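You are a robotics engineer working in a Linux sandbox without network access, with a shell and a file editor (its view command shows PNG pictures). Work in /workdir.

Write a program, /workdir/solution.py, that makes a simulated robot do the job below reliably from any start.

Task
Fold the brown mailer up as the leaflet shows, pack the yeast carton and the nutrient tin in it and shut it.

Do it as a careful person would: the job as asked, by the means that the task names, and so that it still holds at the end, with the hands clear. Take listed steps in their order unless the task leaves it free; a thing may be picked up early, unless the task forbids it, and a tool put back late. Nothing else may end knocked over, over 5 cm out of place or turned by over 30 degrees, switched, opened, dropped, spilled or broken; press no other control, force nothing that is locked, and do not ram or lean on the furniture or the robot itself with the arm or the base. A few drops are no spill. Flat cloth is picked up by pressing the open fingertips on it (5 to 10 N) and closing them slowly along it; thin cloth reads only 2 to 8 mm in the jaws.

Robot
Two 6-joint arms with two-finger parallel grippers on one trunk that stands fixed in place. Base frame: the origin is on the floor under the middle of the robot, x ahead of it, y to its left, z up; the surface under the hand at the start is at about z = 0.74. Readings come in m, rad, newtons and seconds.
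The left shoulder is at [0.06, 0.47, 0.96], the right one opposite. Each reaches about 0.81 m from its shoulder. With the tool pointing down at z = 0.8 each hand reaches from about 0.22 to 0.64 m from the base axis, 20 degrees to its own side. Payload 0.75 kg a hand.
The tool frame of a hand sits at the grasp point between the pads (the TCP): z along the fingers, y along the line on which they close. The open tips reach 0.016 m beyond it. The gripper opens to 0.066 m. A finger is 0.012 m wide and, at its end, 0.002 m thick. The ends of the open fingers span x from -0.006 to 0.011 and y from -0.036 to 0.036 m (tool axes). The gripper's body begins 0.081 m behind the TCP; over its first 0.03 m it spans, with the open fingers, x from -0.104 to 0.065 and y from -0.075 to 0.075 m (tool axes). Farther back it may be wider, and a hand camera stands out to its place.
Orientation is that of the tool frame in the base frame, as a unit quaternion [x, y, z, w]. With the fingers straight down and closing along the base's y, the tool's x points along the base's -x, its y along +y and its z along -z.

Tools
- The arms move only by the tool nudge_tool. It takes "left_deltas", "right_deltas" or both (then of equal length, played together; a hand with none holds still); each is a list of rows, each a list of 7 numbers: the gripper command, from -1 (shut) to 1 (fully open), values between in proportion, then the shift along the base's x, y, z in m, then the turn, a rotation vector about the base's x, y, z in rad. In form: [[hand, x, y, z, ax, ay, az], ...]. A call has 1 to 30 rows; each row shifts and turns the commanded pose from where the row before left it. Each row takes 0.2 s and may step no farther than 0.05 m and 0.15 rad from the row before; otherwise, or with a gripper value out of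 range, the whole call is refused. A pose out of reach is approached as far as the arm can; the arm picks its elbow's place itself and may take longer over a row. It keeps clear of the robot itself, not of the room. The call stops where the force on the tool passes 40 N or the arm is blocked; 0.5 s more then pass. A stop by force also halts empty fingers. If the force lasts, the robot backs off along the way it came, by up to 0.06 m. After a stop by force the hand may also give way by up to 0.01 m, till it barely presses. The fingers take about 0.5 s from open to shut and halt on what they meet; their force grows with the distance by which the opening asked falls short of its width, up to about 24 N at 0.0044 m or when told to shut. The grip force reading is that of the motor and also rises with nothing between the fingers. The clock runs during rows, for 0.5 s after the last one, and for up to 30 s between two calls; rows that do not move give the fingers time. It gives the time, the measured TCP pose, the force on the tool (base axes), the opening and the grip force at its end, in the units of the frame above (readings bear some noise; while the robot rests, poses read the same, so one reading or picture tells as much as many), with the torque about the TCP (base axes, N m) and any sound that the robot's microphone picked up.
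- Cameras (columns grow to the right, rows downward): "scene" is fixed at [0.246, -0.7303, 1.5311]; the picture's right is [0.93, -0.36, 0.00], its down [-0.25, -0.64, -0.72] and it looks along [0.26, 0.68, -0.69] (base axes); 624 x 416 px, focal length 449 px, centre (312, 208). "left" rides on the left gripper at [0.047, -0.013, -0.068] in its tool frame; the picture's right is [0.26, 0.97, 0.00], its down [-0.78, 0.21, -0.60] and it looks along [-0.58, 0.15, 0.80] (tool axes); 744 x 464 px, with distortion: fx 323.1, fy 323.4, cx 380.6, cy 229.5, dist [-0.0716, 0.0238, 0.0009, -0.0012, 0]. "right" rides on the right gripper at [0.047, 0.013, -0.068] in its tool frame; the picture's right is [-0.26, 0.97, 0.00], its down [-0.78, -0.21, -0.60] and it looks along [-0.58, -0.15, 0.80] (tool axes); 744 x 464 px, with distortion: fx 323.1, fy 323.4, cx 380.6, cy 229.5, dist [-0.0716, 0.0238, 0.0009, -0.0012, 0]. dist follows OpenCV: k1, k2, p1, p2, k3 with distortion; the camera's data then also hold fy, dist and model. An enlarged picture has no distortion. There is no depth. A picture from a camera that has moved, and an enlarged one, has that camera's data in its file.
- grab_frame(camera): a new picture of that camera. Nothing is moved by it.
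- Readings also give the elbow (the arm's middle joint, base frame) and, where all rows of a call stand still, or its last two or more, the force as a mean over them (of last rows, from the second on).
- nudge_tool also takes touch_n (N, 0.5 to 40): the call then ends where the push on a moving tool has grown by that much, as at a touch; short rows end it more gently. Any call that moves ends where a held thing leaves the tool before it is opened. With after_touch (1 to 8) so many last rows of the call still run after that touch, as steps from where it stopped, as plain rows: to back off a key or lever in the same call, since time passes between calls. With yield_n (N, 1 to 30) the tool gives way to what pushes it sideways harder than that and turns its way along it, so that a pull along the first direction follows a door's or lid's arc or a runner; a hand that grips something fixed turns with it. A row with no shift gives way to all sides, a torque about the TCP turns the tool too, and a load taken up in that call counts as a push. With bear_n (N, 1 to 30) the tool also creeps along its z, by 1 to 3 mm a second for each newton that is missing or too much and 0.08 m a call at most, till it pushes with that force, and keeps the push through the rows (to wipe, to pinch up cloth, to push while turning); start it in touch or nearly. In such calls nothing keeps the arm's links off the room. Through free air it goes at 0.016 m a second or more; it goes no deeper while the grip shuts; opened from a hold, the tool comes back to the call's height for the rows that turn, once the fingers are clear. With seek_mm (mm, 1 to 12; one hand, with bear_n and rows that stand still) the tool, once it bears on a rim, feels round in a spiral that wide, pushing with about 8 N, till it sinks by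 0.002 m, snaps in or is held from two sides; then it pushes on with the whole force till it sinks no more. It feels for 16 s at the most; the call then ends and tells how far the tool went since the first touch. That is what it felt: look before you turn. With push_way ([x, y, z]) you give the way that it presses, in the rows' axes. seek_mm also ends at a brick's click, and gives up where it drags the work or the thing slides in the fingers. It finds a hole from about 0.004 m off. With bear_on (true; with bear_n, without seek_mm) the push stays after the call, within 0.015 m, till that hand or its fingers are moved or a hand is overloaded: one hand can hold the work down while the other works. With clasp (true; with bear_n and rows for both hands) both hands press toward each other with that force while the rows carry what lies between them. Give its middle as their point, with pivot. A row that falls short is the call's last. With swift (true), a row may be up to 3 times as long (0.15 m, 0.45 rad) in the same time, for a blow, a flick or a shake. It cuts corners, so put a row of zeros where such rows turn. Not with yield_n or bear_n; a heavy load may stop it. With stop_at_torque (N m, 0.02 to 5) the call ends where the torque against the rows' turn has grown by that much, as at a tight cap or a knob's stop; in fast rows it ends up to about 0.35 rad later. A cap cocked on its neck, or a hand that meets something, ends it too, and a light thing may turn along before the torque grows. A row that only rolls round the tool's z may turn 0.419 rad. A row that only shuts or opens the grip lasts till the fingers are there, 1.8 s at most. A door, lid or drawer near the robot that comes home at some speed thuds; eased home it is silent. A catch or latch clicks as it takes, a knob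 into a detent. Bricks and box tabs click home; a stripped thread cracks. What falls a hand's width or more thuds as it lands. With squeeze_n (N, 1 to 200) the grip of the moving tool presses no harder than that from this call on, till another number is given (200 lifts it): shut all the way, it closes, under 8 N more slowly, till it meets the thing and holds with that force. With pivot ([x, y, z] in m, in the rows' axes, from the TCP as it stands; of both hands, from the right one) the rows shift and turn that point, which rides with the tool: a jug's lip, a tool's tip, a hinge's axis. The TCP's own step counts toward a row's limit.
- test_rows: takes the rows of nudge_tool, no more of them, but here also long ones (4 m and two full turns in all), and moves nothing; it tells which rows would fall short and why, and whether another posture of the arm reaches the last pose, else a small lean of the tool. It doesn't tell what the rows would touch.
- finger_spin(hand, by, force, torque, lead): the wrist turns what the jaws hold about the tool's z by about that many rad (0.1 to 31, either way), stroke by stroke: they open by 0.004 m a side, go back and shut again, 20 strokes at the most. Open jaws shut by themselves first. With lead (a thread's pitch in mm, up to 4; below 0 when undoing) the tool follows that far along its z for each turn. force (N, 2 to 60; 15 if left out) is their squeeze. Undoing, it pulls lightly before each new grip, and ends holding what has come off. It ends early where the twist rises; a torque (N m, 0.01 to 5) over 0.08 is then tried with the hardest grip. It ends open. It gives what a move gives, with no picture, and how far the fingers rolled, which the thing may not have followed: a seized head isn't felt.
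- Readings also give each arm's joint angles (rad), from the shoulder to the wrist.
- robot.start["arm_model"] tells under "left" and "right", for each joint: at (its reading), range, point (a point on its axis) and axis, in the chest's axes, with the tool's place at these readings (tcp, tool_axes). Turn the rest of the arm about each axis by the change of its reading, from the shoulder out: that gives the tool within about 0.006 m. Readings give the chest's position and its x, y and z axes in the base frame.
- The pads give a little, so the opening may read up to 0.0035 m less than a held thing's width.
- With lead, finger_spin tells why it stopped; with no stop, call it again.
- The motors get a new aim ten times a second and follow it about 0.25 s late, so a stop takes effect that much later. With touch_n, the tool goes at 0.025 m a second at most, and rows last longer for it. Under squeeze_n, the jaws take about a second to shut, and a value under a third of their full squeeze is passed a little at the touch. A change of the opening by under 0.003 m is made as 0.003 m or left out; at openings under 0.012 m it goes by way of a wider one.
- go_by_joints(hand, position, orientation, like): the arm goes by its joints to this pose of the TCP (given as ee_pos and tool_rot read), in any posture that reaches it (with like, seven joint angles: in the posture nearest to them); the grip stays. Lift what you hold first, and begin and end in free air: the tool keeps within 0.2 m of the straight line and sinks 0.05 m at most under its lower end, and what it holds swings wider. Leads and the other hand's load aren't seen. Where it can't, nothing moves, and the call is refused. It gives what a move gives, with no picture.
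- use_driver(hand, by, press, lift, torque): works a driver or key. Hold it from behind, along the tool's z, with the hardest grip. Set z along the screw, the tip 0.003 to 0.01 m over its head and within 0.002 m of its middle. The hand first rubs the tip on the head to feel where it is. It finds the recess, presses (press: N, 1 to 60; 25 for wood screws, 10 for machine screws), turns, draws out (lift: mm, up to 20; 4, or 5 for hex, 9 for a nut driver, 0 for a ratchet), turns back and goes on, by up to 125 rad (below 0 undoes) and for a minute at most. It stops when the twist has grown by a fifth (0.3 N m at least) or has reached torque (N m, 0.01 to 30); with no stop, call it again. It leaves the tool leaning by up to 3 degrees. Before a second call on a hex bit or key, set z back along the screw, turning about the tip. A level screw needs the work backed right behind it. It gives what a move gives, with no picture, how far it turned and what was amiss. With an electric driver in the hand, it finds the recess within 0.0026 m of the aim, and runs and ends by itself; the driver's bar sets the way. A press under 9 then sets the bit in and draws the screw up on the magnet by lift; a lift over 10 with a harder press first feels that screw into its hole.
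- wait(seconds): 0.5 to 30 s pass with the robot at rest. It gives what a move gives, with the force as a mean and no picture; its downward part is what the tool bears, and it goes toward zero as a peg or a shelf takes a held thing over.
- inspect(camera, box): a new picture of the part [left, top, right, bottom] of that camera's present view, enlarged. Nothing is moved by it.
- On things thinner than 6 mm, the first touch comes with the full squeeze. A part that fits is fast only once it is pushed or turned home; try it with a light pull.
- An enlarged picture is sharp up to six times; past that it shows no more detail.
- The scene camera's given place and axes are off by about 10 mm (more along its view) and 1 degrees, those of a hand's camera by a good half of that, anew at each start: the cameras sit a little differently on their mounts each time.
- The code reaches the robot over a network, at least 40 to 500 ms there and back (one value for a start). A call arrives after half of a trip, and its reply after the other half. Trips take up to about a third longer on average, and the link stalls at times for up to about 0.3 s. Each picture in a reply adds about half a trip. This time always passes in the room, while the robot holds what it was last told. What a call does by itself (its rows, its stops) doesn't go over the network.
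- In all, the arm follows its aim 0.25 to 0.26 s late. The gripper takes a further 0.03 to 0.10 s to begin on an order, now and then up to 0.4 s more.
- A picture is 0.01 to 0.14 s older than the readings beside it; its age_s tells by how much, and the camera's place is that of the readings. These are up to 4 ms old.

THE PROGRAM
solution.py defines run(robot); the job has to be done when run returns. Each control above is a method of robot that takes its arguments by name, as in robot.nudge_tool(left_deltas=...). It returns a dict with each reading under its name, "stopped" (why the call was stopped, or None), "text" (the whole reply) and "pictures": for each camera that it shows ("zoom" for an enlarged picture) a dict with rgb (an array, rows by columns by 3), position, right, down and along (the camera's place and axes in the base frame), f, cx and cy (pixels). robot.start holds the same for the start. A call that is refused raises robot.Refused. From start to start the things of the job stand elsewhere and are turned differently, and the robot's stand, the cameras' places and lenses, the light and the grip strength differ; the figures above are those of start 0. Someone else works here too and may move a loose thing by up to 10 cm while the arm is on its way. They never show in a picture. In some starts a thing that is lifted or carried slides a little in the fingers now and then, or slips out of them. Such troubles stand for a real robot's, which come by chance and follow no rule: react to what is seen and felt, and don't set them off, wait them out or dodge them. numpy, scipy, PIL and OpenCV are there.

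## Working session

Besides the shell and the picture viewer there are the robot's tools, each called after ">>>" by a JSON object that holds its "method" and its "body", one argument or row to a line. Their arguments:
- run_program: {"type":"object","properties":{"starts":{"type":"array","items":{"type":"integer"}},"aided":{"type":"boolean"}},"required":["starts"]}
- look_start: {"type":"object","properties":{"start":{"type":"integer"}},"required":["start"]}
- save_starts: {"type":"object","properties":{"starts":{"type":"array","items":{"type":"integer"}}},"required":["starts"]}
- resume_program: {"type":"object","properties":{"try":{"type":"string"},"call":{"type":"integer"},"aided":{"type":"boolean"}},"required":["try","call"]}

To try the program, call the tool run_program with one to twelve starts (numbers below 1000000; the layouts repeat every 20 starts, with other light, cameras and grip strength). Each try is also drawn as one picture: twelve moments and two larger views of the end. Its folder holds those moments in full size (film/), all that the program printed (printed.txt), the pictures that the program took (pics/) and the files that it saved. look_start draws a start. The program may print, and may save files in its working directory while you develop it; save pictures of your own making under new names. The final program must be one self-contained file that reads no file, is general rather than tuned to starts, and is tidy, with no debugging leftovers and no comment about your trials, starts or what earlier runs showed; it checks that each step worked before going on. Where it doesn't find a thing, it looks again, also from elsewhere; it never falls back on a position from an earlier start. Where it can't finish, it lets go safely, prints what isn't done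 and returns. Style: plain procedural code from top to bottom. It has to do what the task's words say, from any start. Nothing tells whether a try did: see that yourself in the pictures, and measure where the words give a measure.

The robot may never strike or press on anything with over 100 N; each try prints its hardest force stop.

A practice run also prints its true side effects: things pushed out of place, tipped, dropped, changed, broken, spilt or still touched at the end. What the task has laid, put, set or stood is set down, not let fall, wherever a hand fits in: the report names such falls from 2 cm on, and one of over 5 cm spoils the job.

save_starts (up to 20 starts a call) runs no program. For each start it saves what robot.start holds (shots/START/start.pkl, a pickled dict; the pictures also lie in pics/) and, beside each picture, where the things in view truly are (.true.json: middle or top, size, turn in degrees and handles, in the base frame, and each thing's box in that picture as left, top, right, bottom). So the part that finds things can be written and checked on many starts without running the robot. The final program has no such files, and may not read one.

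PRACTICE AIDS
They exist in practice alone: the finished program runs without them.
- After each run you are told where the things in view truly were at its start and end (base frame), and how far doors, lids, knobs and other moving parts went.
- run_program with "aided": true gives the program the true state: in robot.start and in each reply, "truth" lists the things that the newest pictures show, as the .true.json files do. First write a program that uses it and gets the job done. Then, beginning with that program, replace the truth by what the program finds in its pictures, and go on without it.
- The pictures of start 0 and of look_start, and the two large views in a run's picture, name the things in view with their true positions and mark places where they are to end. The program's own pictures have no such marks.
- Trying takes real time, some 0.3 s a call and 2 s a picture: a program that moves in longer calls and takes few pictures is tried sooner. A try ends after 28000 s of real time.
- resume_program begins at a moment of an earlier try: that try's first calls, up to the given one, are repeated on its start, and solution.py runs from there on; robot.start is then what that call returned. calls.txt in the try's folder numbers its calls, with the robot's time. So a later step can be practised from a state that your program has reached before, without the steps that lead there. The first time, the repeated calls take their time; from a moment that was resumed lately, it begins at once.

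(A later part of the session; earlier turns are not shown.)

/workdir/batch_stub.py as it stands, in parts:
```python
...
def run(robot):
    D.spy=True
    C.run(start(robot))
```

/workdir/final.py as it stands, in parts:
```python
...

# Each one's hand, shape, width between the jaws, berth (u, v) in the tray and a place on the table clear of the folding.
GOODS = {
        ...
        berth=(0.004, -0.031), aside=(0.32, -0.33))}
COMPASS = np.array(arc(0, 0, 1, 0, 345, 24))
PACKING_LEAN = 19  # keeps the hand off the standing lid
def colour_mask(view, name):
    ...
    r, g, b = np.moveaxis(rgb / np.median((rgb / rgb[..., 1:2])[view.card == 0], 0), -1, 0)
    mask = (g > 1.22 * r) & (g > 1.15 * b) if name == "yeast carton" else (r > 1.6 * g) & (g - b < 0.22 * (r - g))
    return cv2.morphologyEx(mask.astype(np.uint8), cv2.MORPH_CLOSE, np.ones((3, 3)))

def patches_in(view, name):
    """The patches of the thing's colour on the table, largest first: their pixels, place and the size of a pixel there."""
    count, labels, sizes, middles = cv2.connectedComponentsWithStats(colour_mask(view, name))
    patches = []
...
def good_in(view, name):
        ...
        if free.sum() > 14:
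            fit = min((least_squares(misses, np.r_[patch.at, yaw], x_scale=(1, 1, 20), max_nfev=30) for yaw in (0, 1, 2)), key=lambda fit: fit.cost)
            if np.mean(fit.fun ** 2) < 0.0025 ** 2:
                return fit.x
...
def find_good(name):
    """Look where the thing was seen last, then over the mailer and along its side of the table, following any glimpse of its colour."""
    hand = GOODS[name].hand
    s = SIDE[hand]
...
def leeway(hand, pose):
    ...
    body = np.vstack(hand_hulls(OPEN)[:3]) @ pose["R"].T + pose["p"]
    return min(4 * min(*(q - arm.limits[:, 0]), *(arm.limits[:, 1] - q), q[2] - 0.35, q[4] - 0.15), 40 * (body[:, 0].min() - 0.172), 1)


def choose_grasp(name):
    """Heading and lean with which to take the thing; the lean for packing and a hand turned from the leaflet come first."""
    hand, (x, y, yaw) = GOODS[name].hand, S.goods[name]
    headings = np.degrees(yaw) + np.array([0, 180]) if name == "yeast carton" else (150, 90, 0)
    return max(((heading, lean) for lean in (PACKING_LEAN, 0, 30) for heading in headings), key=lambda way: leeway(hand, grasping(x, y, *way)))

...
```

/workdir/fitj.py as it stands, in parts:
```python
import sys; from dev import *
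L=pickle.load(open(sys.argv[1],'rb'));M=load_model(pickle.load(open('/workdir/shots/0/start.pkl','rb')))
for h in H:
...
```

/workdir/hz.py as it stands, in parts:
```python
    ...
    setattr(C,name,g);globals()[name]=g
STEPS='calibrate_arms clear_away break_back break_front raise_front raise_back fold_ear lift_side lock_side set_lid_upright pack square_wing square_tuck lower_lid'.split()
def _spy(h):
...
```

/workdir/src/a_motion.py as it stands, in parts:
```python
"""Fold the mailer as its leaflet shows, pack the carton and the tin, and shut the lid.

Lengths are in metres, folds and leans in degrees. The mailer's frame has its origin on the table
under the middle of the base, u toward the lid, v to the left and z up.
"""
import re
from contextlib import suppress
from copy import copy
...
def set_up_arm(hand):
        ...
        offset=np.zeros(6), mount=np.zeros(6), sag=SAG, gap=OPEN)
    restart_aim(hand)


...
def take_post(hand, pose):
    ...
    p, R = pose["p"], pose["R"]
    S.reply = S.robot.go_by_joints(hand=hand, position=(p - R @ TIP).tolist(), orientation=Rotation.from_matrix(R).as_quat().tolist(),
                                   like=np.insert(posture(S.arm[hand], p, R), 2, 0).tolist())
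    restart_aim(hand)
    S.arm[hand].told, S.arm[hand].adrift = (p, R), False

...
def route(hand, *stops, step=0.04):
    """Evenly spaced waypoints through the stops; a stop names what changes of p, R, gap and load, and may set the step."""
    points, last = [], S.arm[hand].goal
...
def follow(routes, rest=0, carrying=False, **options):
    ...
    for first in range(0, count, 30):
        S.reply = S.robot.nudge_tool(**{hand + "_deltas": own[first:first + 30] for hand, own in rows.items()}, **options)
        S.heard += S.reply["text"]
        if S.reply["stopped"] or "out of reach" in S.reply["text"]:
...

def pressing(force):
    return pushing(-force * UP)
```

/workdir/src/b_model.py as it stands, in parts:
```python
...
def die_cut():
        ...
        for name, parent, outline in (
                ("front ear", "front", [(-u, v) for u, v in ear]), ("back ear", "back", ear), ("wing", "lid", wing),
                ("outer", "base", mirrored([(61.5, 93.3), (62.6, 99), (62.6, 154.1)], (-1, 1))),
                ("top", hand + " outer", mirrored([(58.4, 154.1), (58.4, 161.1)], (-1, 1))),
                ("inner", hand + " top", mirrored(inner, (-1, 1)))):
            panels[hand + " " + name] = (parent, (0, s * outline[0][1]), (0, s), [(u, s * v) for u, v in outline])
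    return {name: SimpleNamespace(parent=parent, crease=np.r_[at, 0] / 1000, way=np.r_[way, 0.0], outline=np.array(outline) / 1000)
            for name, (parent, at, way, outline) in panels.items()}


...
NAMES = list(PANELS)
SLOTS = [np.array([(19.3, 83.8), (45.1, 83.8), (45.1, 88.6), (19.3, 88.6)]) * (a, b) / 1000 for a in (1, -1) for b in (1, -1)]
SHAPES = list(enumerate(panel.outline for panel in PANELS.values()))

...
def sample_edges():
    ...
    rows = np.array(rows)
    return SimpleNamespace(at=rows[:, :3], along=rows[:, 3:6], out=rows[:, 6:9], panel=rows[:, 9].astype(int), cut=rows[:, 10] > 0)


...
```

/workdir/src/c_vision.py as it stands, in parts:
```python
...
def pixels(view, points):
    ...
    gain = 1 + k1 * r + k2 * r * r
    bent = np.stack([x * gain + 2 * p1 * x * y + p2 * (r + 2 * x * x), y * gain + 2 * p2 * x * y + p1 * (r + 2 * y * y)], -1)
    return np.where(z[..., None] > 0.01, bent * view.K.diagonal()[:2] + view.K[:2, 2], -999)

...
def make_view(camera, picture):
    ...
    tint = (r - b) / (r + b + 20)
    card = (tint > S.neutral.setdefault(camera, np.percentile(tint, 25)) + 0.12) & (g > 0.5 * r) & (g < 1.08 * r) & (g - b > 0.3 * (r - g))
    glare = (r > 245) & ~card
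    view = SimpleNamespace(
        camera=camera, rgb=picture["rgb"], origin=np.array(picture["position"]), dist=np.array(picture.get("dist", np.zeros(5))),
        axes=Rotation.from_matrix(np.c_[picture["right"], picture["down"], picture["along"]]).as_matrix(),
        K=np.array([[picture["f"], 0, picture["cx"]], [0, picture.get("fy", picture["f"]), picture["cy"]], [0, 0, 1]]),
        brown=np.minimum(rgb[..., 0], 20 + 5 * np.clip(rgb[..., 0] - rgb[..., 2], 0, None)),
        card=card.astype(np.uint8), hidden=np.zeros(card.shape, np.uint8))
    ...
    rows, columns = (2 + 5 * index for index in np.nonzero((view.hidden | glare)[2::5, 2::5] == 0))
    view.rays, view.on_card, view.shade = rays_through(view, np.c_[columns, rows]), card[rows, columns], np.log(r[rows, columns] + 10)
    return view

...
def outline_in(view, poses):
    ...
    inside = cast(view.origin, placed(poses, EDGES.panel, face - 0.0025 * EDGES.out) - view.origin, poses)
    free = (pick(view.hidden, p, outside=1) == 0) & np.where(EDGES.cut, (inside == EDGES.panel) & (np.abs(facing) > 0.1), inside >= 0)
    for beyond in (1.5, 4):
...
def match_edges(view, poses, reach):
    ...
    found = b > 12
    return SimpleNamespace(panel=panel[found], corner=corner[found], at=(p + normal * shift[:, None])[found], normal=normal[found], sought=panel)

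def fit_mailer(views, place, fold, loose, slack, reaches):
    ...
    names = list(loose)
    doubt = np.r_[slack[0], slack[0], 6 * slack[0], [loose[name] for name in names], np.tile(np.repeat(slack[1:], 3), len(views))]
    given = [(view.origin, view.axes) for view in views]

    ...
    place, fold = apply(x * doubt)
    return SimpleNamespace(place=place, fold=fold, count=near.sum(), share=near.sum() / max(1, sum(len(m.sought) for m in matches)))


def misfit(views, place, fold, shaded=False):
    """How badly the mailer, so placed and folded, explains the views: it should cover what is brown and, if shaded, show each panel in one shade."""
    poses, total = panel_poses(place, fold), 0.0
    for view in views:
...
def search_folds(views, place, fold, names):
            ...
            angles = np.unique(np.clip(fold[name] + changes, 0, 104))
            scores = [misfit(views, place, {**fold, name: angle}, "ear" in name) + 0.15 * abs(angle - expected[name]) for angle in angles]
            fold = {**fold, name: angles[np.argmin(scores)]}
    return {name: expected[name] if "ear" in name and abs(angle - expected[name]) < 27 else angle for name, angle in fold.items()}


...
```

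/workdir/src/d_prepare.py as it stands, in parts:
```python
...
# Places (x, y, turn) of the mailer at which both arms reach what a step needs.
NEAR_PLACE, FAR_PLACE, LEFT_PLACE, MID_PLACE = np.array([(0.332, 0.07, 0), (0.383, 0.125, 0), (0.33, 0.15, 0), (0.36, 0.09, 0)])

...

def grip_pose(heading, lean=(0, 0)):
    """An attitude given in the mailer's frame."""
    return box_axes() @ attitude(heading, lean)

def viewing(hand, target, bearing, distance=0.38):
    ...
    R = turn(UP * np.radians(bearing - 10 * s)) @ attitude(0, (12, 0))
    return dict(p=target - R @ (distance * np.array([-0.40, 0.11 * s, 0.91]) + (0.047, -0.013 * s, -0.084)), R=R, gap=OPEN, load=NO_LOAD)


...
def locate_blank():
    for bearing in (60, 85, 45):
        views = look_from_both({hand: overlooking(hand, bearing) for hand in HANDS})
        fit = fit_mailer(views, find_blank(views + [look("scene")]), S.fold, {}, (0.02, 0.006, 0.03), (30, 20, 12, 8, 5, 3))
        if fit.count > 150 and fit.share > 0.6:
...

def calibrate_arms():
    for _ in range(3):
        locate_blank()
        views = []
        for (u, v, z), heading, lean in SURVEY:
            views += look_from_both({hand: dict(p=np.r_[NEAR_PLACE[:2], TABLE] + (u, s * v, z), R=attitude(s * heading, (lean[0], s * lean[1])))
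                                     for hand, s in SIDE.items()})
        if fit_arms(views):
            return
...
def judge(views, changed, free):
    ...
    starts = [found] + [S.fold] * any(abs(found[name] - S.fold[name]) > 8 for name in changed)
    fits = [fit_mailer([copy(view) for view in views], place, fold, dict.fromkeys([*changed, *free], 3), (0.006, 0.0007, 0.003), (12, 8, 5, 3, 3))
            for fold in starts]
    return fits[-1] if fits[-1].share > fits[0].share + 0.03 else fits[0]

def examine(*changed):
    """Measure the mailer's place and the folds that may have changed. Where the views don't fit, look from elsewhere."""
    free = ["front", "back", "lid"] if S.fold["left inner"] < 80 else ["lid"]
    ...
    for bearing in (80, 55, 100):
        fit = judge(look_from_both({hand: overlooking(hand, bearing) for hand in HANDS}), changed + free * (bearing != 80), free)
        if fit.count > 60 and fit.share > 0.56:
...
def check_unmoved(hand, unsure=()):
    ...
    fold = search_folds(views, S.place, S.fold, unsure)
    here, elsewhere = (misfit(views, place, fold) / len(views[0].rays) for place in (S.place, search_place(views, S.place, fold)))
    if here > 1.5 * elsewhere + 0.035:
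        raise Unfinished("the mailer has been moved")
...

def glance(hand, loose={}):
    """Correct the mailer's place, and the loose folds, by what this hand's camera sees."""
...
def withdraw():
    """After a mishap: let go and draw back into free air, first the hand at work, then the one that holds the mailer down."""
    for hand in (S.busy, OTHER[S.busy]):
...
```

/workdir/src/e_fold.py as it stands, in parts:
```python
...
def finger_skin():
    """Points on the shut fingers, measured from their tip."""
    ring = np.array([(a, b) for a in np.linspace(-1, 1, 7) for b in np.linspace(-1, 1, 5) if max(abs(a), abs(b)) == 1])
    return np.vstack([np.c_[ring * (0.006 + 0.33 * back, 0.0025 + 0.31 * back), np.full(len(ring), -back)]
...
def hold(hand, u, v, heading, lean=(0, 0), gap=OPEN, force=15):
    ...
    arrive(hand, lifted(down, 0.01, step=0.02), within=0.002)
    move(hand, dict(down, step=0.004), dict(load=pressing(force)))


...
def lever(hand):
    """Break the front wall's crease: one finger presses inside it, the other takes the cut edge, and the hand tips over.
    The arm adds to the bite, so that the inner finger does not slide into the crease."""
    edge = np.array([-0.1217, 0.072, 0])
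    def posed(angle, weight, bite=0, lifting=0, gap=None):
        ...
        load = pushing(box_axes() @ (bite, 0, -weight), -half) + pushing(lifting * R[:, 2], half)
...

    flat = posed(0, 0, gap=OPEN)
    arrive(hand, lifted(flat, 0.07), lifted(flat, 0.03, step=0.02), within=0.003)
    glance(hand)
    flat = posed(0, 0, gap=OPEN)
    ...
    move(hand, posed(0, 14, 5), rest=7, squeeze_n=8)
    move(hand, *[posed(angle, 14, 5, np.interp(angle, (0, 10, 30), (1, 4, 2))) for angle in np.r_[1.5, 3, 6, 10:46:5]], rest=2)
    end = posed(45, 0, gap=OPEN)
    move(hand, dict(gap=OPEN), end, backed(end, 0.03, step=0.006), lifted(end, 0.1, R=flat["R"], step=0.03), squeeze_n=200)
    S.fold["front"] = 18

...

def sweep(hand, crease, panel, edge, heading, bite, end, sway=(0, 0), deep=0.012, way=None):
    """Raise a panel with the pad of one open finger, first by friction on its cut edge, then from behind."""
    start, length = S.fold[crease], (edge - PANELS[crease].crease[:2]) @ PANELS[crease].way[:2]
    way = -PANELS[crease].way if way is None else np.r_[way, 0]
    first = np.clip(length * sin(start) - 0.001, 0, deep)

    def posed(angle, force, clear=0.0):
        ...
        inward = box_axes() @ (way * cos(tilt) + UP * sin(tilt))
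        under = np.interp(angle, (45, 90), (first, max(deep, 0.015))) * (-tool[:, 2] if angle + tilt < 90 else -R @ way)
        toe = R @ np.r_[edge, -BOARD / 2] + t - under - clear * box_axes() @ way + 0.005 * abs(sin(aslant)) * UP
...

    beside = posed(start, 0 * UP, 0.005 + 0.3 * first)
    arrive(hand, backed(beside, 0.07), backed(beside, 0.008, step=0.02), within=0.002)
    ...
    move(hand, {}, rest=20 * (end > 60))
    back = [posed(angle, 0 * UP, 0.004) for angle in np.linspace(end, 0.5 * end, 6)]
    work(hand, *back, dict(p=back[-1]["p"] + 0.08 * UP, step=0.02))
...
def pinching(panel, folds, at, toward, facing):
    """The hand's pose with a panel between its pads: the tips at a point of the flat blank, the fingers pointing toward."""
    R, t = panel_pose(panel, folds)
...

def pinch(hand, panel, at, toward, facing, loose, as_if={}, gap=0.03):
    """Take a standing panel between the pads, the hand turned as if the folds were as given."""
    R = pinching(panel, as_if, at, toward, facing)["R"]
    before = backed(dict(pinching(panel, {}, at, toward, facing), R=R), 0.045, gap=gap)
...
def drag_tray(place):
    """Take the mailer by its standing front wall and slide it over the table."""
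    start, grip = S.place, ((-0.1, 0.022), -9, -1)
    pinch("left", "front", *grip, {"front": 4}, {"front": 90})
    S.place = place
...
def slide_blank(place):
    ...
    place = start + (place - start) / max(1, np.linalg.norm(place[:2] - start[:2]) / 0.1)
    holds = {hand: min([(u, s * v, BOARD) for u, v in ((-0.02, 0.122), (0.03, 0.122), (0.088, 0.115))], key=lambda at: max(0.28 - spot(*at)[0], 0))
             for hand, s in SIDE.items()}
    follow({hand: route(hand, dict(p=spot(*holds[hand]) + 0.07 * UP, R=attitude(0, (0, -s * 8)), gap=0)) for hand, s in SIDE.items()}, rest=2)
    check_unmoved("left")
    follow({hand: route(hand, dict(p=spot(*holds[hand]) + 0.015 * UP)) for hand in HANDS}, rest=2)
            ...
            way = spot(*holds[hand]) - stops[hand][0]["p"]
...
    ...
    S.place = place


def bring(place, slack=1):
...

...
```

```bash
cd /workdir && cat > /tmp/e.py <<'E'
from ed import *
# ---- a_motion
sub(A,'''"""Fold the mailer as its leaflet shows, pack the carton and the tin, and shut the lid.

''','''"""Fold the mailer as its leaflet shows, pack the carton and the tin, and shut the lid.

A model of the mailer's panels is fitted to the hand cameras' pictures. On the flat blank this calibrates
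the arms; after each step it tells where the mailer is and how far each crease rests folded, and a step
that fell short is done again. Card springs back, so each crease is folded well past where it is to rest.

''')
sub(A,'''"""Evenly spaced waypoints through the stops; a stop names what changes of p, R, gap and load, and may set the step."""''',
'''"""Waypoints through the stops. A stop names what changes of p, R, gap and load, and may set its own step."""''')
cut(A,'''    S.reply = S.robot.go_by_joints(''','''    restart_aim(hand)
    S.arm[hand].told''','''    S.reply = S.robot.go_by_joints(
        hand=hand, position=(p - R @ TIP).tolist(), orientation=Rotation.from_matrix(R).as_quat().tolist(),
        like=np.insert(posture(S.arm[hand], p, R), 2, 0).tolist())
''')
sub(A,'''        S.reply = S.robot.nudge_tool(**{hand + "_deltas": own[first:first + 30] for hand, own in rows.items()}, **options)
''','''        deltas = {hand + "_deltas": own[first:first + 30] for hand, own in rows.items()}
        S.reply = S.robot.nudge_tool(**deltas, **options)
''')
sub(A,'''def pressing(force):
    return pushing(-force * UP)
''','''def pressing(force):
    return pushing(-force * UP)


def bear_down(hand, force):
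    """Press with this force, or with less where the joints' friction brings the reading near the force stop."""
    move(hand, dict(load=pressing(5)))
    room = 31 - np.linalg.norm(S.reply[hand + "_force"])
    move(hand, dict(load=pressing(np.clip(5 + room, 7, force))))
''')
# ---- b_model
sub(B,'''                ("front ear", "front", [(-u, v) for u, v in ear]), ("back ear", "back", ear), ("wing", "lid", wing),
''','''                ("front ear", "front", [(-u, v) for u, v in ear]),
                ("back ear", "back", ear),
                ("wing", "lid", wing),
''')
sub(B,'''    return {name: SimpleNamespace(parent=parent, crease=np.r_[at, 0] / 1000, way=np.r_[way, 0.0], outline=np.array(outline) / 1000)
''','''    return {name: SimpleNamespace(parent=parent, crease=np.r_[at, 0] / 1000, way=np.r_[way, 0.0],
                                  outline=np.array(outline) / 1000)
''')
sub(B,''' * (a, b) / 1000 for a in (1, -1) for b in (1, -1)]''',''' * (a, b) / 1000
         for a in (1, -1) for b in (1, -1)]''')
sub(B,'''out=rows[:, 6:9], panel=rows''','''out=rows[:, 6:9],
                           panel=rows''')
# ---- c_vision
sub(V,'''p2 * (r + 2 * x * x), y * gain''','''p2 * (r + 2 * x * x),
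                     y * gain''')
sub(V,'''    card = (tint > S.neutral.setdefault(camera, np.percentile(tint, 25)) + 0.12) & (g''','''    grey = S.neutral.setdefault(camera, np.percentile(tint, 25))
    card = (tint > grey + 0.12) & (g''')
sub(V,'''origin=np.array(picture["position"]), dist=np.array(picture.get("dist", np.zeros(5))),
''','''origin=np.array(picture["position"]),
''')
sub(V,'''        brown=np.minimum(''','''        dist=np.array(picture.get("dist", np.zeros(5))),
        brown=np.minimum(''')
sub(V,'''    view.rays, view.on_card, view.shade = rays_through(view, np.c_[columns, rows]), card[rows, columns], np.log(r[rows, columns] + 10)
''','''    view.rays = rays_through(view, np.c_[columns, rows])
    view.on_card, view.shade = card[rows, columns], np.log(r[rows, columns] + 10)
''')
sub(V,'''    free = (pick(view.hidden, p, outside=1) == 0) & np.where(''','''    free = pick(view.hidden, p, outside=1) == 0
    free &= np.where(''')
sub(V,'''    return SimpleNamespace(panel=panel[found], corner=corner[found], at=(p + normal * shift[:, None])[found], normal=''','''    at = p + normal * shift[:, None]
    return SimpleNamespace(panel=panel[found], corner=corner[found], at=at[found], normal=''')
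sub(V,'''[loose[name] for name in names], np.tile(np.repeat(slack[1:], 3), len(views))]''','''[loose[name] for name in names],
                  np.tile(np.repeat(slack[1:], 3), len(views))]''')
sub(V,'''    return SimpleNamespace(place=place, fold=fold, count=near.sum(), share=near.sum() / max(1, sum(len(m.sought) for m in matches)))
''','''    sought = sum(len(m.sought) for m in matches)
    return SimpleNamespace(place=place, fold=fold, count=near.sum(), share=near.sum() / max(1, sought))
''')
sub(V,'''explains the views: it should cover what is brown and, if shaded, show each panel in one shade."""''','''explains the views: it should cover what is brown
    and, if shaded, show each panel in one shade."""''')
sub(V,'''0.15 * abs(angle - expected[name]) for angle in angles]''','''0.15 * abs(angle - expected[name])
                      for angle in angles]''')
sub(V,''' < 27 else angle for name, angle in fold.items()}''',''' < 27 else angle
            for name, angle in fold.items()}''')
# ---- d_prepare
cut(P,'NEAR_PLACE, FAR_PLACE','\n\ndef grip_pose','''NEAR_PLACE = np.array([0.332, 0.07, 0])
FAR_PLACE = np.array([0.383, 0.125, 0])
LEFT_PLACE = np.array([0.33, 0.15, 0])
MID_PLACE = np.array([0.36, 0.09, 0])

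# The left hand's fingertip place (u, v, z), heading and lean for each calibration view; the right hand mirrors them.
SURVEY = (((-0.05, 0.16, 0.13), -45, (0, 0)), ((-0.06, 0.13, 0.07), 0, (-15, -25)),
          ((0.04, 0.19, 0.08), -90, (25, 10)), ((0.12, 0.13, 0.10), -150, (10, -10)),
          ((0.05, 0.13, 0.07), -100, (-15, -25)), ((0.0, 0.2, 0.07), -70, (5, -40)))
''')
sub(P,'''    return dict(p=target - R @ (distance * np.array([-0.40, 0.11 * s, 0.91]) + (0.047, -0.013 * s, -0.084)), R=R, gap=OPEN, load=NO_LOAD)
''','''    camera, sight = np.array([(0.047, -0.013 * s, -0.084), (-0.40, 0.11 * s, 0.91)])
    return dict(p=target - R @ (camera + distance * sight), R=R, gap=OPEN, load=NO_LOAD)
''')
sub(P,'''        fit = fit_mailer(views, find_blank(views + [look("scene")]), S.fold,''','''        place = find_blank(views + [look("scene")])
        fit = fit_mailer(views, place, S.fold,''')
sub(P,'''def calibrate_arms():
''','''def calibrate_arms():
    middle = np.r_[NEAR_PLACE[:2], TABLE]
''')
cut(P,'''        for (u, v, z), heading, lean in SURVEY:''','''        if fit_arms(views)''','''        for (u, v, z), heading, (ahead, aside) in SURVEY:
            views += look_from_both({hand: dict(p=middle + (u, s * v, z), R=attitude(s * heading, (ahead, s * aside)))
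                                     for hand, s in SIDE.items()})
''')
cut(P,'''    fits = [fit_mailer([copy(view)''','''    return fits[-1] if''','''    loose = dict.fromkeys([*changed, *free], 3)
    fits = [fit_mailer([copy(view) for view in views], place, fold, loose, (0.006, 0.0007, 0.003), (12, 8, 5, 3, 3))
            for fold in starts]
''')
sub(P,'''the folds that may have changed. Where the views don't fit, look from elsewhere."""''','''the folds that may have changed; if the views don't fit, from elsewhere."""''')
sub(P,'''        fit = judge(look_from_both({hand: overlooking(hand, bearing) for hand in HANDS}), changed''','''        views = look_from_both({hand: overlooking(hand, bearing) for hand in HANDS})
        fit = judge(views, changed''')
sub(P,'''    here, elsewhere = (misfit(views, place, fold) / len(views[0].rays) for place in (S.place, search_place(views, S.place, fold)))
    if here > 1.5 * elsewhere + 0.035:''','''    here, elsewhere = misfit(views, S.place, fold), misfit(views, search_place(views, S.place, fold), fold)
    if here > 1.5 * elsewhere + 0.035 * len(views[0].rays):''')
sub(P,'''def glance(hand, loose={}):''','''def glance(hand, loose):''')
sub(P,'''"""After a mishap: let go and draw back into free air, first the hand at work, then the one that holds the mailer down."""''','''"""Let go and draw back into free air: first the hand at work, then the one that holds the mailer down."""''')
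# ---- e_fold
sub(F,'glance(hand)','glance(hand, {})',0)
sub(F,'''    ring = np.array([(a, b) for a in np.linspace(-1, 1, 7) for b''','''    ring = np.array([(a, b) for a in np.linspace(-1, 1, 7) for b''')
sub(F,'''    move(hand, dict(down, step=0.004), dict(load=pressing(force)))
''','''    move(hand, dict(down, step=0.004))
    bear_down(hand, force)
''')
sub(F,'''    """Break the front wall's crease: one finger presses inside it, the other takes the cut edge, and the hand tips over.
''','''    """Break the front wall's crease: one finger presses inside it, the other takes the cut edge, and the hand tips.
''')
sub(F,'''        return dict(p=pad + half, R=grip_pose(-90, (-np.degrees(np.arcsin(span[2] / np.linalg.norm(span))), 0)), gap=gap or 0.045, load=load)
''','''        lean = -np.degrees(np.arcsin(span[2] / np.linalg.norm(span)))
        return dict(p=pad + half, R=grip_pose(-90, (lean, 0)), gap=gap or 0.045, load=load)
''')
sub(F,'''    move(hand, *[posed(angle, 14, 5, np.interp(angle, (0, 10, 30), (1, 4, 2))) for angle in np.r_[1.5, 3, 6, 10:46:5]], rest=2)
''','''    angles = np.r_[1.5, 3, 6, 10:46:5]
    move(hand, *[posed(angle, 14, 5, np.interp(angle, (0, 10, 30), (1, 4, 2))) for angle in angles], rest=2)
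''')
sub(F,'''    move(hand, dict(gap=OPEN), end, backed(end, 0.03, step=0.006), lifted(end, 0.1, R=flat["R"], step=0.03), squeeze_n=200)
''','''    free = lifted(end, 0.1, R=flat["R"], step=0.03)
    move(hand, dict(gap=OPEN), end, backed(end, 0.03, step=0.006), free, squeeze_n=200)
''')
sub(F,'''        under = np.interp(angle, (45, 90), (first, max(deep, 0.015))) * (-tool''','''        under = np.interp(angle, (45, 90), (first, last)) * (-tool''')
sub(F,'''    first = np.clip(length * sin(start) - 0.001, 0, deep)
''','''    first, last = np.clip(length * sin(start) - 0.001, 0, deep), max(deep, 0.015)
''')
sub(F,'''sway=(0, 0), deep=0.012, way=None):''','''sway, deep=0.012):''')
sub(F,'''    way = -PANELS[crease].way if way is None else np.r_[way, 0]
''','''    way = -PANELS[crease].way
''')
cut(F,'''    beside = posed(start, 0 * UP, 0.005 + 0.3 * first)''','''    back = [posed(angle, 0 * UP, 0.004)''','''    def biting(angle):
        inward, upward = np.interp(angle, (15, 45), (1, 0.7)), np.interp(angle, *LIFT_BY_FOLD)
        return posed(angle, bite * (inward * way + upward * UP))

    beside = posed(start, 0 * UP, 0.005 + 0.3 * first)
    arrive(hand, backed(beside, 0.07), backed(beside, 0.008, step=0.02), within=0.002)
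    work(hand, dict(beside, step=0.003), dict(posed(start, 0 * UP, 0.002), step=0.003))
    for low, high in ((max(start, 0), 100), (100, end)):
        work(hand, *map(biting, np.linspace(low, high, 16)[1:]), rest=2)
    move(hand, {}, rest=20)
'''.replace('''        inward, upward = np.interp(angle, (15, 45), (1, 0.7)), np.interp(angle, *LIFT_BY_FOLD)
''','''        inward = np.interp(angle, (15, 45), (1, 0.7))
        upward = np.interp(angle, (0, 10, 40, 90, 150), (0, 0.5, 0.3, 0, -0.8))
'''))
sub(F,'''    """The hand's pose with a panel between its pads: the tips at a point of the flat blank, the fingers pointing toward."""''','''    """The pose with a panel between the pads; the tips' place and the fingers' way are given on the flat blank."""''')
sub(F,'''loose, as_if={}, gap=0.03):''','''loose, as_if=None, gap=0.03):''')
sub(F,'''pinching(panel, as_if, at,''','''pinching(panel, as_if or {}, at,''')
sub(F,'''    start, grip = S.place, ((-0.1, 0.022), -9, -1)
''','''    grip = (-0.1, 0.022), -9, -1
''')
cut(F,'''    holds = {hand: min([(u, s * v, BOARD)''','''    check_unmoved("left")''','''    choices = ((-0.02, 0.122), (0.03, 0.122), (0.088, 0.115))
    holds = {hand: min([(u, s * v, BOARD) for u, v in choices], key=lambda at: max(0.28 - spot(*at)[0], 0))
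             for hand, s in SIDE.items()}
    follow({hand: route(hand, dict(p=spot(*holds[hand]) + 0.07 * UP, R=attitude(0, (0, -s * 8)), gap=0))
            for hand, s in SIDE.items()}, rest=2)
''')
sub(F,'''            stops[hand].append(dict(p=spot(*holds[hand]), load=pressing(10) + pushing(6 * way / (np.linalg.norm(way) + 0.003))))
''','''            drag = pushing(6 * way / (np.linalg.norm(way) + 0.003))
            stops[hand].append(dict(p=spot(*holds[hand]), load=pressing(10) + drag))
''')
sub(F,'''0.07 * UP, step=0.015)) for hand in HANDS})''','''0.07 * UP, step=0.015))
            for hand in HANDS})''')
sub(F,'''def bring(place, slack=1):
''','''def bring(place, slack=1):
    """Slide the mailer until it is seen near the place."""
''')
sub(F,'''    return dict(p=middle, R=box_axes() @ attitude(0, (0, -s * lean)) @ turn((0, np.radians(-10 * (hand == "right")), 0)), gap=gap)
''','''    pitch = np.radians(-10 if hand == "right" else 0)
    return dict(p=middle, R=grip_pose(0, (0, -s * lean)) @ turn((0, pitch, 0)), gap=gap)
''')
sub(F,'''"""The pose with the outer finger's pad on the tab's edge, its tip under past it, pushing with force (inward, up)."""''','''"""The pose with the outer finger's pad on the tab's edge, its tip past it by under, pushing (inward, up)."""''')
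sub(F,'''    keys = between([(0, 0, 0, 12, 0.058), (34, 4, 15, 14, 0.056), (49, 4, 16, 20, 0.045), (66, 4, 14, 32, 0.04)], 2)
    for part in np.array_split(keys, 2):
        work(hand, *[dict(at_tab(hand, side_folds(hand, wall, slope, bow), lean, 0, gap, force=(3, 1)), gap=0.034, step=0.005)
                     for slope, wall, bow, lean, gap in part], rest=1)
''','''    keys = between([(0, 0, 0, 12, 0.058), (34, 4, 15, 14, 0.056), (49, 4, 16, 20, 0.045), (66, 4, 14, 32, 0.04)], 2)
    for part in np.array_split(keys, 2):
        poses = [at_tab(hand, side_folds(hand, wall, slope, bow), lean, 0, gap, force=(3, 1))
                 for slope, wall, bow, lean, gap in part]
        work(hand, *[dict(pose, gap=0.034, step=0.005) for pose in poses], rest=1)
''')
cut(F,'''    under = np.clip(side_point(hand, {}, 0.2218)[1] - 0.002''','''    move(hand, dict(gap=0.03), rest=3)''','''    def gripping(wall, slope, pull=0):
        return dict(posed(slope, 90 - slope, 0.026, BOARD, wall, force=(pull * sin(wall), pull * cos(wall))), gap=0)

    under = np.clip(side_point(hand, {}, 0.2218)[1] - 0.002, 0, 0.016)
    beside = posed(slope, 15, under, OPEN, clear=0.006)
    arrive(hand, backed(beside, under + 0.008, step=0.015), within=0.002)
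    move(hand, dict(beside, step=0.004))
    keys = [(slope, 15, under, OPEN), (max(slope, 48) + 1, 20, 0.018, 0.045), (max(slope, 68) + 2, 20, 0.026, 0.016)]
    work(hand, *[posed(*key, force=(1.5, 0.5)) for key in between(keys, 3)], rest=1)
    move(hand, gripping(wall, 70), rest=4)
    if S.reply[hand + "_finger_gap"] < 0.0008:
        raise Unfinished("the inner wall was missed")
    work(hand, *[gripping(angle, 70 + angle * 0.18, 1.5) for angle in np.linspace(wall, 80, 18)], rest=8)
    move(hand, *[gripping(*key) for key in np.linspace((80, 84), (44, 70), 6)])
''')
sub(F,'''def side_point(hand, folds, v):
    """Where a point of the inner wall's underside is, as (v, z) on the hand's own side."""
    R, t = panel_pose(hand + " inner", folds)
    return ((R @ (0, SIDE[hand] * v, -BOARD / 2)''','''def tab_edge(hand, folds):
    """Where the lower edge of the inner wall's tabs is, as (v, z) on the hand's own side."""
    R, t = panel_pose(hand + " inner", folds)
    return ((R @ (0, SIDE[hand] * 0.2218, -BOARD / 2)''')
for f in (F,J):
    sub(f,'side_point(','tab_edge(',0);sub(f,', 0.2218)',')',0)
sub(F,'''    return dict(p=middle, R=grip_pose(s * (2.5 * max(lean - 18, 0) - 180), (0,''','''    heading = s * (2.5 * max(lean - 18, 0) - 180)
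    return dict(p=middle, R=grip_pose(heading, (0,''')
cut(F,'''    """Close the jaws until the tabs stand''','''    S.heard = ""''','''    """Close the jaws until the tabs stand over their slots, stroke the inner wall down until they click,
    and press the ridge home."""
    def jaws(z, gap, force=0):
        load = pushing(box_axes() @ (0, -2 * SIDE[hand], -force))
        return dict(leading(hand, 0.0898, z, 0, 0), gap=gap, load=load, step=0.002)

''')
cut(F,'''        S.fold.update(side_folds(hand, 90, 270, 87)''',None,'''        S.fold.update(side_folds(hand, 90, 270, 87))
        S.fold.update({"front": 89, "back": 88, hand + " front ear": 90, hand + " back ear": 90})
    away = spot(-0.04, SIDE[hand] * 0.17, 0.15)
    move(hand, dict(load=NO_LOAD), lifted(ridge, 0.04), dict(p=away), dict(R=grip_pose(-SIDE[hand] * 90)))
''')
# ---- f_lid
sub(L,'''

def straighten_lid''','''

# ---------------------------------------------------------------- the lid

def straighten_lid''')
sub(L,'''def fold_wing(hand, top=160):''','''def fold_wing(hand):''')
sub(L,'''    s, wing = SIDE[hand], hand + " wing"
''','''    s, wing, top = SIDE[hand], hand + " wing", 160
''')
sub(L,'''slant}, *grip) for angle, slant in''','''slant}, *grip)
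                 for angle, slant in''')
sub(L,'''*grip), load=pressing(2)) for angle in np.linspace(0, 88, 20)]''','''*grip), load=pressing(2))
                 for angle in np.linspace(0, 88, 20)]''')
sub(L,'''    move(hand, dict(load=pressing(15)))
''','''    bear_down(hand, 15)
''')
sub(L,'''"""The pose with the front fingertip on the tuck flap, pushing toward the lid's crease, and the other one at the lid."""''','''"""The pose with one fingertip on the tuck flap, pushing toward the lid's crease, and the other at the lid."""''')
cut(L,'''    gap = ((lid_t - front) @ lid_axes''','''    lid, tuck = S.fold["lid"], S.fold["tuck"]''','''    inward = lid_axes[:, 2]
    gap = ((lid_t - front) @ inward - BOARD / 2) / (across @ inward) + np.interp(lid, (10, 24), (0.012, 0.001))
    on_tuck = pushing(force * strut / np.linalg.norm(strut), -across * gap / 2)
    behind = pushing(np.interp(lid, (20, 30), (0, 1.5)) * inward, across * gap / 2)
    return dict(p=front + across * gap / 2, R=R, gap=gap, load=on_tuck + behind)


def on_lid(hand, lid, force, lean=12, gap=OPEN):
    """The pose with the rear fingertip pressing on the lid."""
    axes, t = panel_pose("lid", {"lid": lid})
    p = axes @ (0.205, SIDE[hand] * 0.02, -BOARD / 2) + t - box_axes() @ (cos(lean), 0, sin(lean)) * gap / 2
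    return dict(p=p, R=grip_pose(-SIDE[hand] * 90, (lean, 0)), gap=gap, load=pressing(force))


def lead_lid(hand):
    """One fingertip folds the tuck flap and leads it inside the front wall, the other pushes the lid down after it."""
''')
cut(L,'''    keys = np.array([(0, lid, tuck - 6''','''    trail = np.zeros(3)''','''    # Row number, the lid's and the tuck flap's folds, the hand's lean and its force.
    keys = np.array([(0, lid, tuck - 6, 10, 0), (3, lid, tuck + 10, 8, 3), (12, lid + 2, 80, 4, 4),
                     (20, max(lid + 4, 22), 100, 0, 4), (30, 44, 110, 6, 3), (35, 54, 114, 14, 3),
                     (39, 62, 115, 19, 3), (43, 69, 113, 22, 3), (44, 70, 112, 22, 3)])
''')
cut(L,'''    work(hand, dict(on_lid(73''',None,'''    sinking = [on_lid(hand, angle, 3) for angle in np.linspace(77, 91, 6)]
    work(hand, dict(on_lid(hand, 73, 2, 20, 0.064), step=0.005), *sinking, on_lid(hand, 91, 6), rest=3)


def press_lid(hand):
    """Press the lid home, and again harder if the fingertip's height tells that it is not down yet."""
    for force in (7, 13):
        move(hand, dict(on_lid(hand, 92, force), step=0.005), rest=12)
        if true_pose(hand)[0][2] < S.arm[hand].goal["p"][2]:
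            break
    let_go(hand)
    S.fold.update({"lid": 90, "tuck": 90, "left wing": 90, "right wing": 90})
''')
# ---- g_goods
cut(G,'''# Each one's hand, shape''','''COMPASS =''','''# Each one's hand, shape, width between the jaws, berth (u, v) in the tray and a spot on the table clear of the folding.
GOODS = {
    "yeast carton": SimpleNamespace(
        hand="left", shape=box_corners((-0.0425, 0.0425), (-0.025, 0.025), (0, 0.018)),
        width=0.05, berth=(0.004, 0.032), aside=(0.37, 0.455)),
    "nutrient tin": SimpleNamespace(
        hand="right", shape=np.array([(x, y, z) for x, y in arc(0, 0, 0.026, 0, 345, 24) for z in (0, 0.019)]),
        width=0.052, berth=(0.004, -0.031), aside=(0.32, -0.33))}
''')
sub(G,'''    mask = (g > 1.22 * r) & (g > 1.15 * b) if name == "yeast carton" else (r > 1.6 * g) & (g - b < 0.22 * (r - g))
''','''    green, red = (g > 1.22 * r) & (g > 1.15 * b), (r > 1.6 * g) & (g - b < 0.22 * (r - g))
    mask = green if name == "yeast carton" else red
''')
sub(G,'''"""The patches of the thing's colour on the table, largest first: their pixels, place and the size of a pixel there."""
    count, labels''','''"""The patches of the thing's colour on the table, largest first: their pixels, place and metres per pixel."""
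    _, labels''')
sub(G,'''            fit = min((least_squares(misses, np.r_[patch.at, yaw], x_scale=(1, 1, 20), max_nfev=30) for yaw in (0, 1, 2)), key=lambda fit: fit.cost)
''','''            fits = [least_squares(misses, np.r_[patch.at, yaw], x_scale=(1, 1, 20), max_nfev=30) for yaw in (0, 1, 2)]
            fit = min(fits, key=lambda each: each.cost)
''')
sub(G,'''    """Look where the thing was seen last, then over the mailer and along its side of the table, following any glimpse of its colour."""''','''    """Look where the thing was seen last, then over the mailer and along its side of the table,
    following any glimpse of its colour."""''')
sub(G,'''    return min(4 * min(*(q - arm.limits[:, 0]), *(arm.limits[:, 1] - q), q[2] - 0.35, q[4] - 0.15), 40 * (body[:, 0].min() - 0.172), 1)
''','''    joints = min(*(q - arm.limits[:, 0]), *(arm.limits[:, 1] - q), q[2] - 0.35, q[4] - 0.15)
    return min(4 * joints, 40 * (body[:, 0].min() - 0.172), 1)
''')
sub(G,'''"""Heading and lean with which to take the thing; the lean for packing and a hand turned from the leaflet come first."""''','''"""Heading and lean for taking the thing; the lean for packing and a hand turned from the leaflet come first."""''')
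sub(G,'''    return max(((heading, lean) for lean in (PACKING_LEAN, 0, 30) for heading in headings), key=lambda way''','''    ways = [(heading, lean) for lean in (PACKING_LEAN, 0, 30) for heading in headings]
    return max(ways, key=lambda way''')
# ---- h_job
sub(J,'''        push(hand, ear, (0.082, s * 0.136), grip_pose(-s * 90, (np.interp(S.fold["lid"], (1, 9), (26, 33)), 14 * (hand == "right"))), 150, 1)
''','''        lean = np.interp(S.fold["lid"], (1, 9), (26, 33)), 14 if hand == "right" else 0
        push(hand, ear, (0.082, s * 0.136), grip_pose(-s * 90, lean), 150, 1)
''')
sub(J,'''("right", "back", LEFT_PLACE), ("right", "front"''','''("right", "back", LEFT_PLACE),
                              ("right", "front"''')
sub(J,'''    shut_lid("left")
''','''    lead_lid("left")
    let_go("right")
    press_lid("left")


def finish_lid():
    arrive("left", lifted(on_lid("left", S.fold["lid"], 0), 0.04), within=0.003)
    check_unmoved("left")
    press_lid("left")
''')
sub(J,'''    fold_until("lid", 80, lower_lid)
''','''    fold_until("lid", 74, lower_lid)
    fold_until("lid", 84, finish_lid)
''')
E
python3 - < /tmp/e.py && python3 build.py && awk 'length>120 {print FILENAME":"FNR": "$0}' src/*.py; cat chk.py | head -70
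```

```text
1678 lines; longest 120
"""offline clearance checker: run steps against a kinematic fake robot"""
from hz import *
from scipy.spatial import cKDTree
def boxpts(x,y,z,d=0.008):
    g=np.stack(np.meshgrid(*[np.linspace(a,b,int(abs(b-a)/d)+2) for a,b in (x,y,z)],indexing='ij'),-1)
    m=np.ones(g.shape[:3],bool);m[1:-1,1:-1,1:-1]=0;return g[m]
def fingers(gap):
    o=[]
    for s in (1,-1):
        o.append(np.array([(a*(0.006+0.33*min(b,.07)),s*(gap/2+c*(0.0025+0.31*min(b,.07))),-b) for b in np.arange(0,0.097,0.003) for a in np.linspace(-1,1,5) for c in (0,1)]))
    return o
BODY=np.vstack([boxpts((-.018,.018),(-.075,.075),(-.097,-.125)),boxpts((-.04,.04),(-.04,.04),(-.1,-.25)),boxpts((0,.065),(-.03,.03),(-.085,-.135)),boxpts((-.104,0),(-.025,.025),(-.11,-.16))])
GRID=np.stack(np.meshgrid(np.arange(-.125,.3,.003),np.arange(-.225,.225,.003),0,indexing='ij'),-1).reshape(-1,3);GP=panel_at(GRID);GRID,GP=GRID[GP>=0],GP[GP>=0]
W={}
def plane(a,b,t):
    a,b,t=(np.array(x) for x in (a,b,t));g=np.linspace(0,1,60);return cKDTree((a+g[:,None,None]*(b-a)+g[None,:,None]*(t-a)).reshape(-1,3))
LEAF={'leaf7':plane((.404,-.205,.74),(.542,-.6,.74),(.542,-.157,.996)),'leaf3':plane((.477,-.11,.74),(.553,-.51,.74),(.617,-.083,1.007))}
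def note(k,v,info):
    if k not in W or v<W[k][0]: W[k]=(v,info)
def check(hand,pt):
    a=S.arm[hand];p,R=pt['p'],pt['R'];h=hand[0]
    if pt.get('fold'): S.fold.update(pt['fold']);shown=pt['fold'];pt['fold']=None
    else: shown=None
    if pt.get('place') is not None: S.place=pt['place'];pt['place']=None
    info=' '.join('%.0f'%v for v in (shown or {}).values()) or str((local(p)*1000).round().astype(int))
    body=BODY@R.T+p;fs=[f@R.T+p for f in fingers(pt['gap'])];allp=np.vstack([body]+fs)
    note(h+' body/table',body[:,2].min()-TABLE,info)
    note(h+' keepout',np.maximum(allp[:,0]-.172,allp[:,2]-.85).min(),info)
    for k,t in LEAF.items():
        d=t.query(allp[::3],distance_upper_bound=.05)[0];note(h+' '+k,d.min(),info+str((((allp[::3][d.argmin()]-p)@R)*1000).round().astype(int))+str((local(p)*1000).round().astype(int)))
    lim=np.minimum(a.q-a.limits[:,0],a.limits[:,1]-a.q);lim[2]=a.q[2]-0.35;lim[4]=min(lim[4],abs(a.q[4])-0.1);j=lim.argmin();note(h+' joint',lim[j],'j%d '%j+info)
    Rs,ts=panel_poses(S.place,S.fold);card=np.einsum('nij,nj->ni',Rs[GP],GRID)+ts[GP];T=cKDTree(card)
    far=np.vstack([body]+[f[len(f)//6:] for f in fs])
    d,i=T.query(far,distance_upper_bound=0.03)
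    for n in set(GP[i[np.isfinite(d)]]):
        m=np.isfinite(d);dd=d[m][GP[i[m]]==n].min()
        if dd<0.012 and (card[GP==n][:,2].max()>TABLE+0.01): note(h+' '+NAMES[n],dd,info)
    o=S.arm[OTHER[hand]].goal;ob=np.vstack([BODY]+fingers(o['gap']))@o['R'].T+o['p']
    note('hands',cKDTree(ob[::2]).query(allp[::3])[0].min(),h+' '+info)
def fake_follow(routes,rest=0,**k):
    for i in range(max(map(len,routes.values()))):
        for hand,pts in routes.items():
            if i<len(pts):
                S.arm[hand].turned=np.zeros(6,bool)
                old=copy(S.arm[hand])
                try:
                    C.rows_for(S.arm[hand],[pts[i]],joint_path(S.arm[hand],[pts[i]]))
                    if S.arm[hand].q[2]<0.05 or np.abs(S.arm[hand].q-old.q).max()>1.2: raise Unfinished()
                except Unfinished: note(hand[0]+' REACH',-1,str(local(pts[i]['p'])*1000)+str(pts[i].get('fold')));S.arm[hand]=old;old.goal=pts[i];continue
                check(hand,pts[i])
    S.heard+='click'
def fake_post(hand,pose):
    a=S.arm[hand];a.q=a.stuck=posture(a,pose['p'],pose['R']);a.told=(pose['p'],pose['R']);a.goal=dict(a.goal,p=pose['p'],R=pose['R'])
def fake_arrive(hand,*stops,within=0):
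    for pt in route(hand,*stops,step=0.004):
        if pt.get('fold'): S.fold.update(pt['fold'])
        Rs,ts=panel_poses(S.place,S.fold);card=np.einsum('nij,nj->ni',Rs[GP],GRID)+ts[GP]
        d,i=cKDTree(card).query(np.vstack(fingers(pt['gap']))@pt['R'].T+pt['p']);k=d.argmin()
        if d[k]<0.006: note(hand[0]+' AIR '+NAMES[GP[i[k]]],d[k]-BOARD/2,str((local(pt['p'])*1000).round().astype(int)))
    C.move(hand,*stops)
def report(tag):
    LIM={'body/table':.025,'keepout':.025,'joint':.25,'hands':.03,'leaf7':.03,'leaf3':.03}
    t='; '.join('%s %d @%s'%(k,v*1000,i) for k,(v,i) in W.items() if v<LIM.get(k[2:],LIM.get(k,.012)));W.clear()
    if t: print(tag,'|',t)
def fake(layout=0,place=None,fold={}):
    import json
    st=pickle.load(open('/workdir/shots/%d/start.pkl'%layout,'rb'));S.reply=st;S.fold=dict.fromkeys(NAMES[1:],0.0);S.fold.update(fold)
    T={t['name']:t for f in glob.glob('/workdir/shots/%d/pics/*.true.json'%layout) for d in [json.load(open(f))] for t in (d if isinstance(d,list) else d['things'])}
    S.place=tplace(T) if place is None else np.array(place,float);S.goods={n:np.array([*T[n]['centre'][:2],np.radians(T[n]['yaw'])]) for n in GOODS}
    C.true_pose=true_pose
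```

```bash
cd /workdir && cat > eq.py <<'E'
"eq.py old new: compare the waypoints of all steps without vision"
import sys,pickle,types,numpy as np,difflib
def trace(f):
    M=types.ModuleType('m');exec(open(f).read(),M.__dict__);S=M.S;out={};cur=[]
    S.reply=dict(pickle.load(open('shots/0/start.pkl','rb')));S.place=M.NEAR_PLACE+(0.02,-0.1,0.3);S.fold=dict.fromkeys(M.NAMES[1:],0.0)
    for h in M.HANDS: M.set_up_arm(h);S.arm[h].goal=M.overlooking(h);S.reply[h+'_finger_gap']=0.05
    def follow(routes,rest=0,**k):
        for h,pts in routes.items():
            for p in pts: cur.append(h[0]+str((np.r_[p['p']*1e4,p['R'][:,1:].ravel()*1e3,p['gap']*1e4,p['load']*10]+1e-6).round().astype(int).tolist()));S.arm[h].goal=p
        cur.append('rest%d %s'%(rest,k));S.heard+='click click'
    M.follow=follow
    for n in 'settle glance check_unmoved examine'.split(): setattr(M,n,lambda *a,n=n,**k:cur.append(n+str([x for x in a if x!={}])+str(k)))
    M.true_pose=lambda h:(S.arm[h].goal['p']-(0,0,1e-3),S.arm[h].goal['R'])
    M.look=lambda c:None;M.good_in=lambda v,n:S.goods[n];S.goods={'yeast carton':np.array([.37,.45,.3]),'nutrient tin':np.array([.32,-.33,0])}
    M.fold_tray();[M.put_in_tray(n) for n in M.GOODS];M.close_mailer();M.locate_blank=lambda:0;M.fit_arms=lambda v:1;M.calibrate_arms()
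    return cur
a,b=trace(sys.argv[1]),trace(sys.argv[2]);print(len(a),len(b))
for op,i,j,k,l in difflib.SequenceMatcher(None,a,b,autojunk=False).get_opcodes():
    if op!='equal': print(op,i,j-i,l-k,[x[:1]+x[-26:] for x in a[i:j]][:2],'=>',[x[:1]+x[-26:] for x in b[k:l]][:2])
E
python3 eq.py final_063.py final.py
```

```text
3772 3805
replace 132 4 6 ['r, 660, 0, 0, -26, 0, 0, 0]', 'r, 660, 0, 0, -52, 0, 0, 0]'] => ['rrest0 {}', 'r, 660, 0, 0, -25, 0, 0, 0]']
replace 262 4 6 ['r, 660, 0, 0, -26, 0, 0, 0]', 'r, 660, 0, 0, -52, 0, 0, 0]'] => ['rrest0 {}', 'r, 660, 0, 0, -25, 0, 0, 0]']
replace 513 4 7 ['r48, 0, 0, 0, -30, 0, 0, 0]', 'r48, 0, 0, 0, -60, 0, 0, 0]'] => ['rrest0 {}', 'r48, 0, 0, 0, -25, 0, 0, 0]']
replace 620 4 7 ['r, 660, 0, 0, -30, 0, 0, 0]', 'r, 660, 0, 0, -60, 0, 0, 0]'] => ['rrest0 {}', 'r, 660, 0, 0, -25, 0, 0, 0]']
replace 783 4 7 ['r, 660, 0, 0, -30, 0, 0, 0]', 'r, 660, 0, 0, -60, 0, 0, 0]'] => ['rrest0 {}', 'r, 660, 0, 0, -25, 0, 0, 0]']
replace 991 4 7 ['r, 500, 0, 0, -30, 0, 0, 0]', 'r, 500, 0, 0, -60, 0, 0, 0]'] => ['rrest0 {}', 'r, 500, 0, 0, -25, 0, 0, 0]']
replace 1279 4 7 ['l, 500, 0, 0, -30, 0, 0, 0]', 'l, 500, 0, 0, -60, 0, 0, 0]'] => ['rrest0 {}', 'l, 500, 0, 0, -25, 0, 0, 0]']
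replace 1544 4 7 ['l, 500, 0, 0, -30, 0, 0, 0]', 'l, 500, 0, 0, -60, 0, 0, 0]'] => ['rrest0 {}', 'l, 500, 0, 0, -25, 0, 0, 0]']
replace 1676 4 7 ['r, 500, 0, 0, -30, 0, 0, 0]', 'r, 500, 0, 0, -60, 0, 0, 0]'] => ['rrest0 {}', 'r, 500, 0, 0, -25, 0, 0, 0]']
replace 3094 3 5 ['l, 120, 0, 0, -67, 0, 0, 0]', 'l, 120, 0, 0, -95, 0, 0, 0]'] => ['l, 120, 0, 0, -50, 0, 0, 0]', 'rrest0 {}']
replace 3233 3 5 ['r, 120, 0, 0, -67, 0, 0, 0]', 'r, 120, 0, 0, -95, 0, 0, 0]'] => ['r, 120, 0, 0, -50, 0, 0, 0]', 'rrest0 {}']
replace 3363 3 5 ['r, 120, 0, 0, -67, 0, 0, 0]', 'r, 120, 0, 0, -95, 0, 0, 0]'] => ['r, 120, 0, 0, -50, 0, 0, 0]', 'rrest0 {}']
replace 3491 3 5 ['r, 120, 0, 0, -67, 0, 0, 0]', 'r, 120, 0, 0, -95, 0, 0, 0]'] => ['r, 120, 0, 0, -50, 0, 0, 0]', 'rrest0 {}']
```

```bash
cd /workdir && sed -i 's/    D.spy=True\n//' batch_stub.py && python3 - <<'E'
s=open('/workdir/batch_stub.py').read().replace("    D.spy=True\n","");open('/workdir/batch_stub.py','w').write(s)
s=open('/workdir/hz.py').read().replace("square_tuck lower_lid'","square_tuck lower_lid finish_lid'");open('/workdir/hz.py','w').write(s)
E
cp batch_stub.py solution.py; cat solution.py; cat st.py
```

```text
import sys; sys.path.insert(0,'/workdir')
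from hz import *
@guarded
def run(robot):
    C.run(start(robot))
"st.py RUN: one line per start with the steps taken and troubles"
import sys,glob,re
AB=dict(calibrate_arms='cal',clear_away='clr',break_back='bB',break_front='bF',raise_front='rF',raise_back='rB',fold_ear='e',lift_side='lift',lock_side='lock',square_wing='w',square_tuck='tk',lower_lid='lid')
for d in sorted(glob.glob('/workdir/runs/%03d_*'%int(sys.argv[1]))):
    o=[]
    for l in open(d+'/dbg.txt'):
        w=l.split()
        if len(w)>2 and w[1]=='==': o.append(AB.get(w[2],w[2])+''.join(x[0].upper() for x in w[3:-1])+(w[0] if len(sys.argv)>2 else ''))
        elif len(w)>1 and w[1] in('UNFINISHED','REFUSED','Traceback'): o.append('[%s %s]'%(w[0],re.sub(r' l\[.*','',' '.join(w[2:]))[-45:]))
        elif len(w)>1 and w[1]=='STOP': o.append('STOP'+w[0])
    print(d.split('start')[1],' '.join(o))
```

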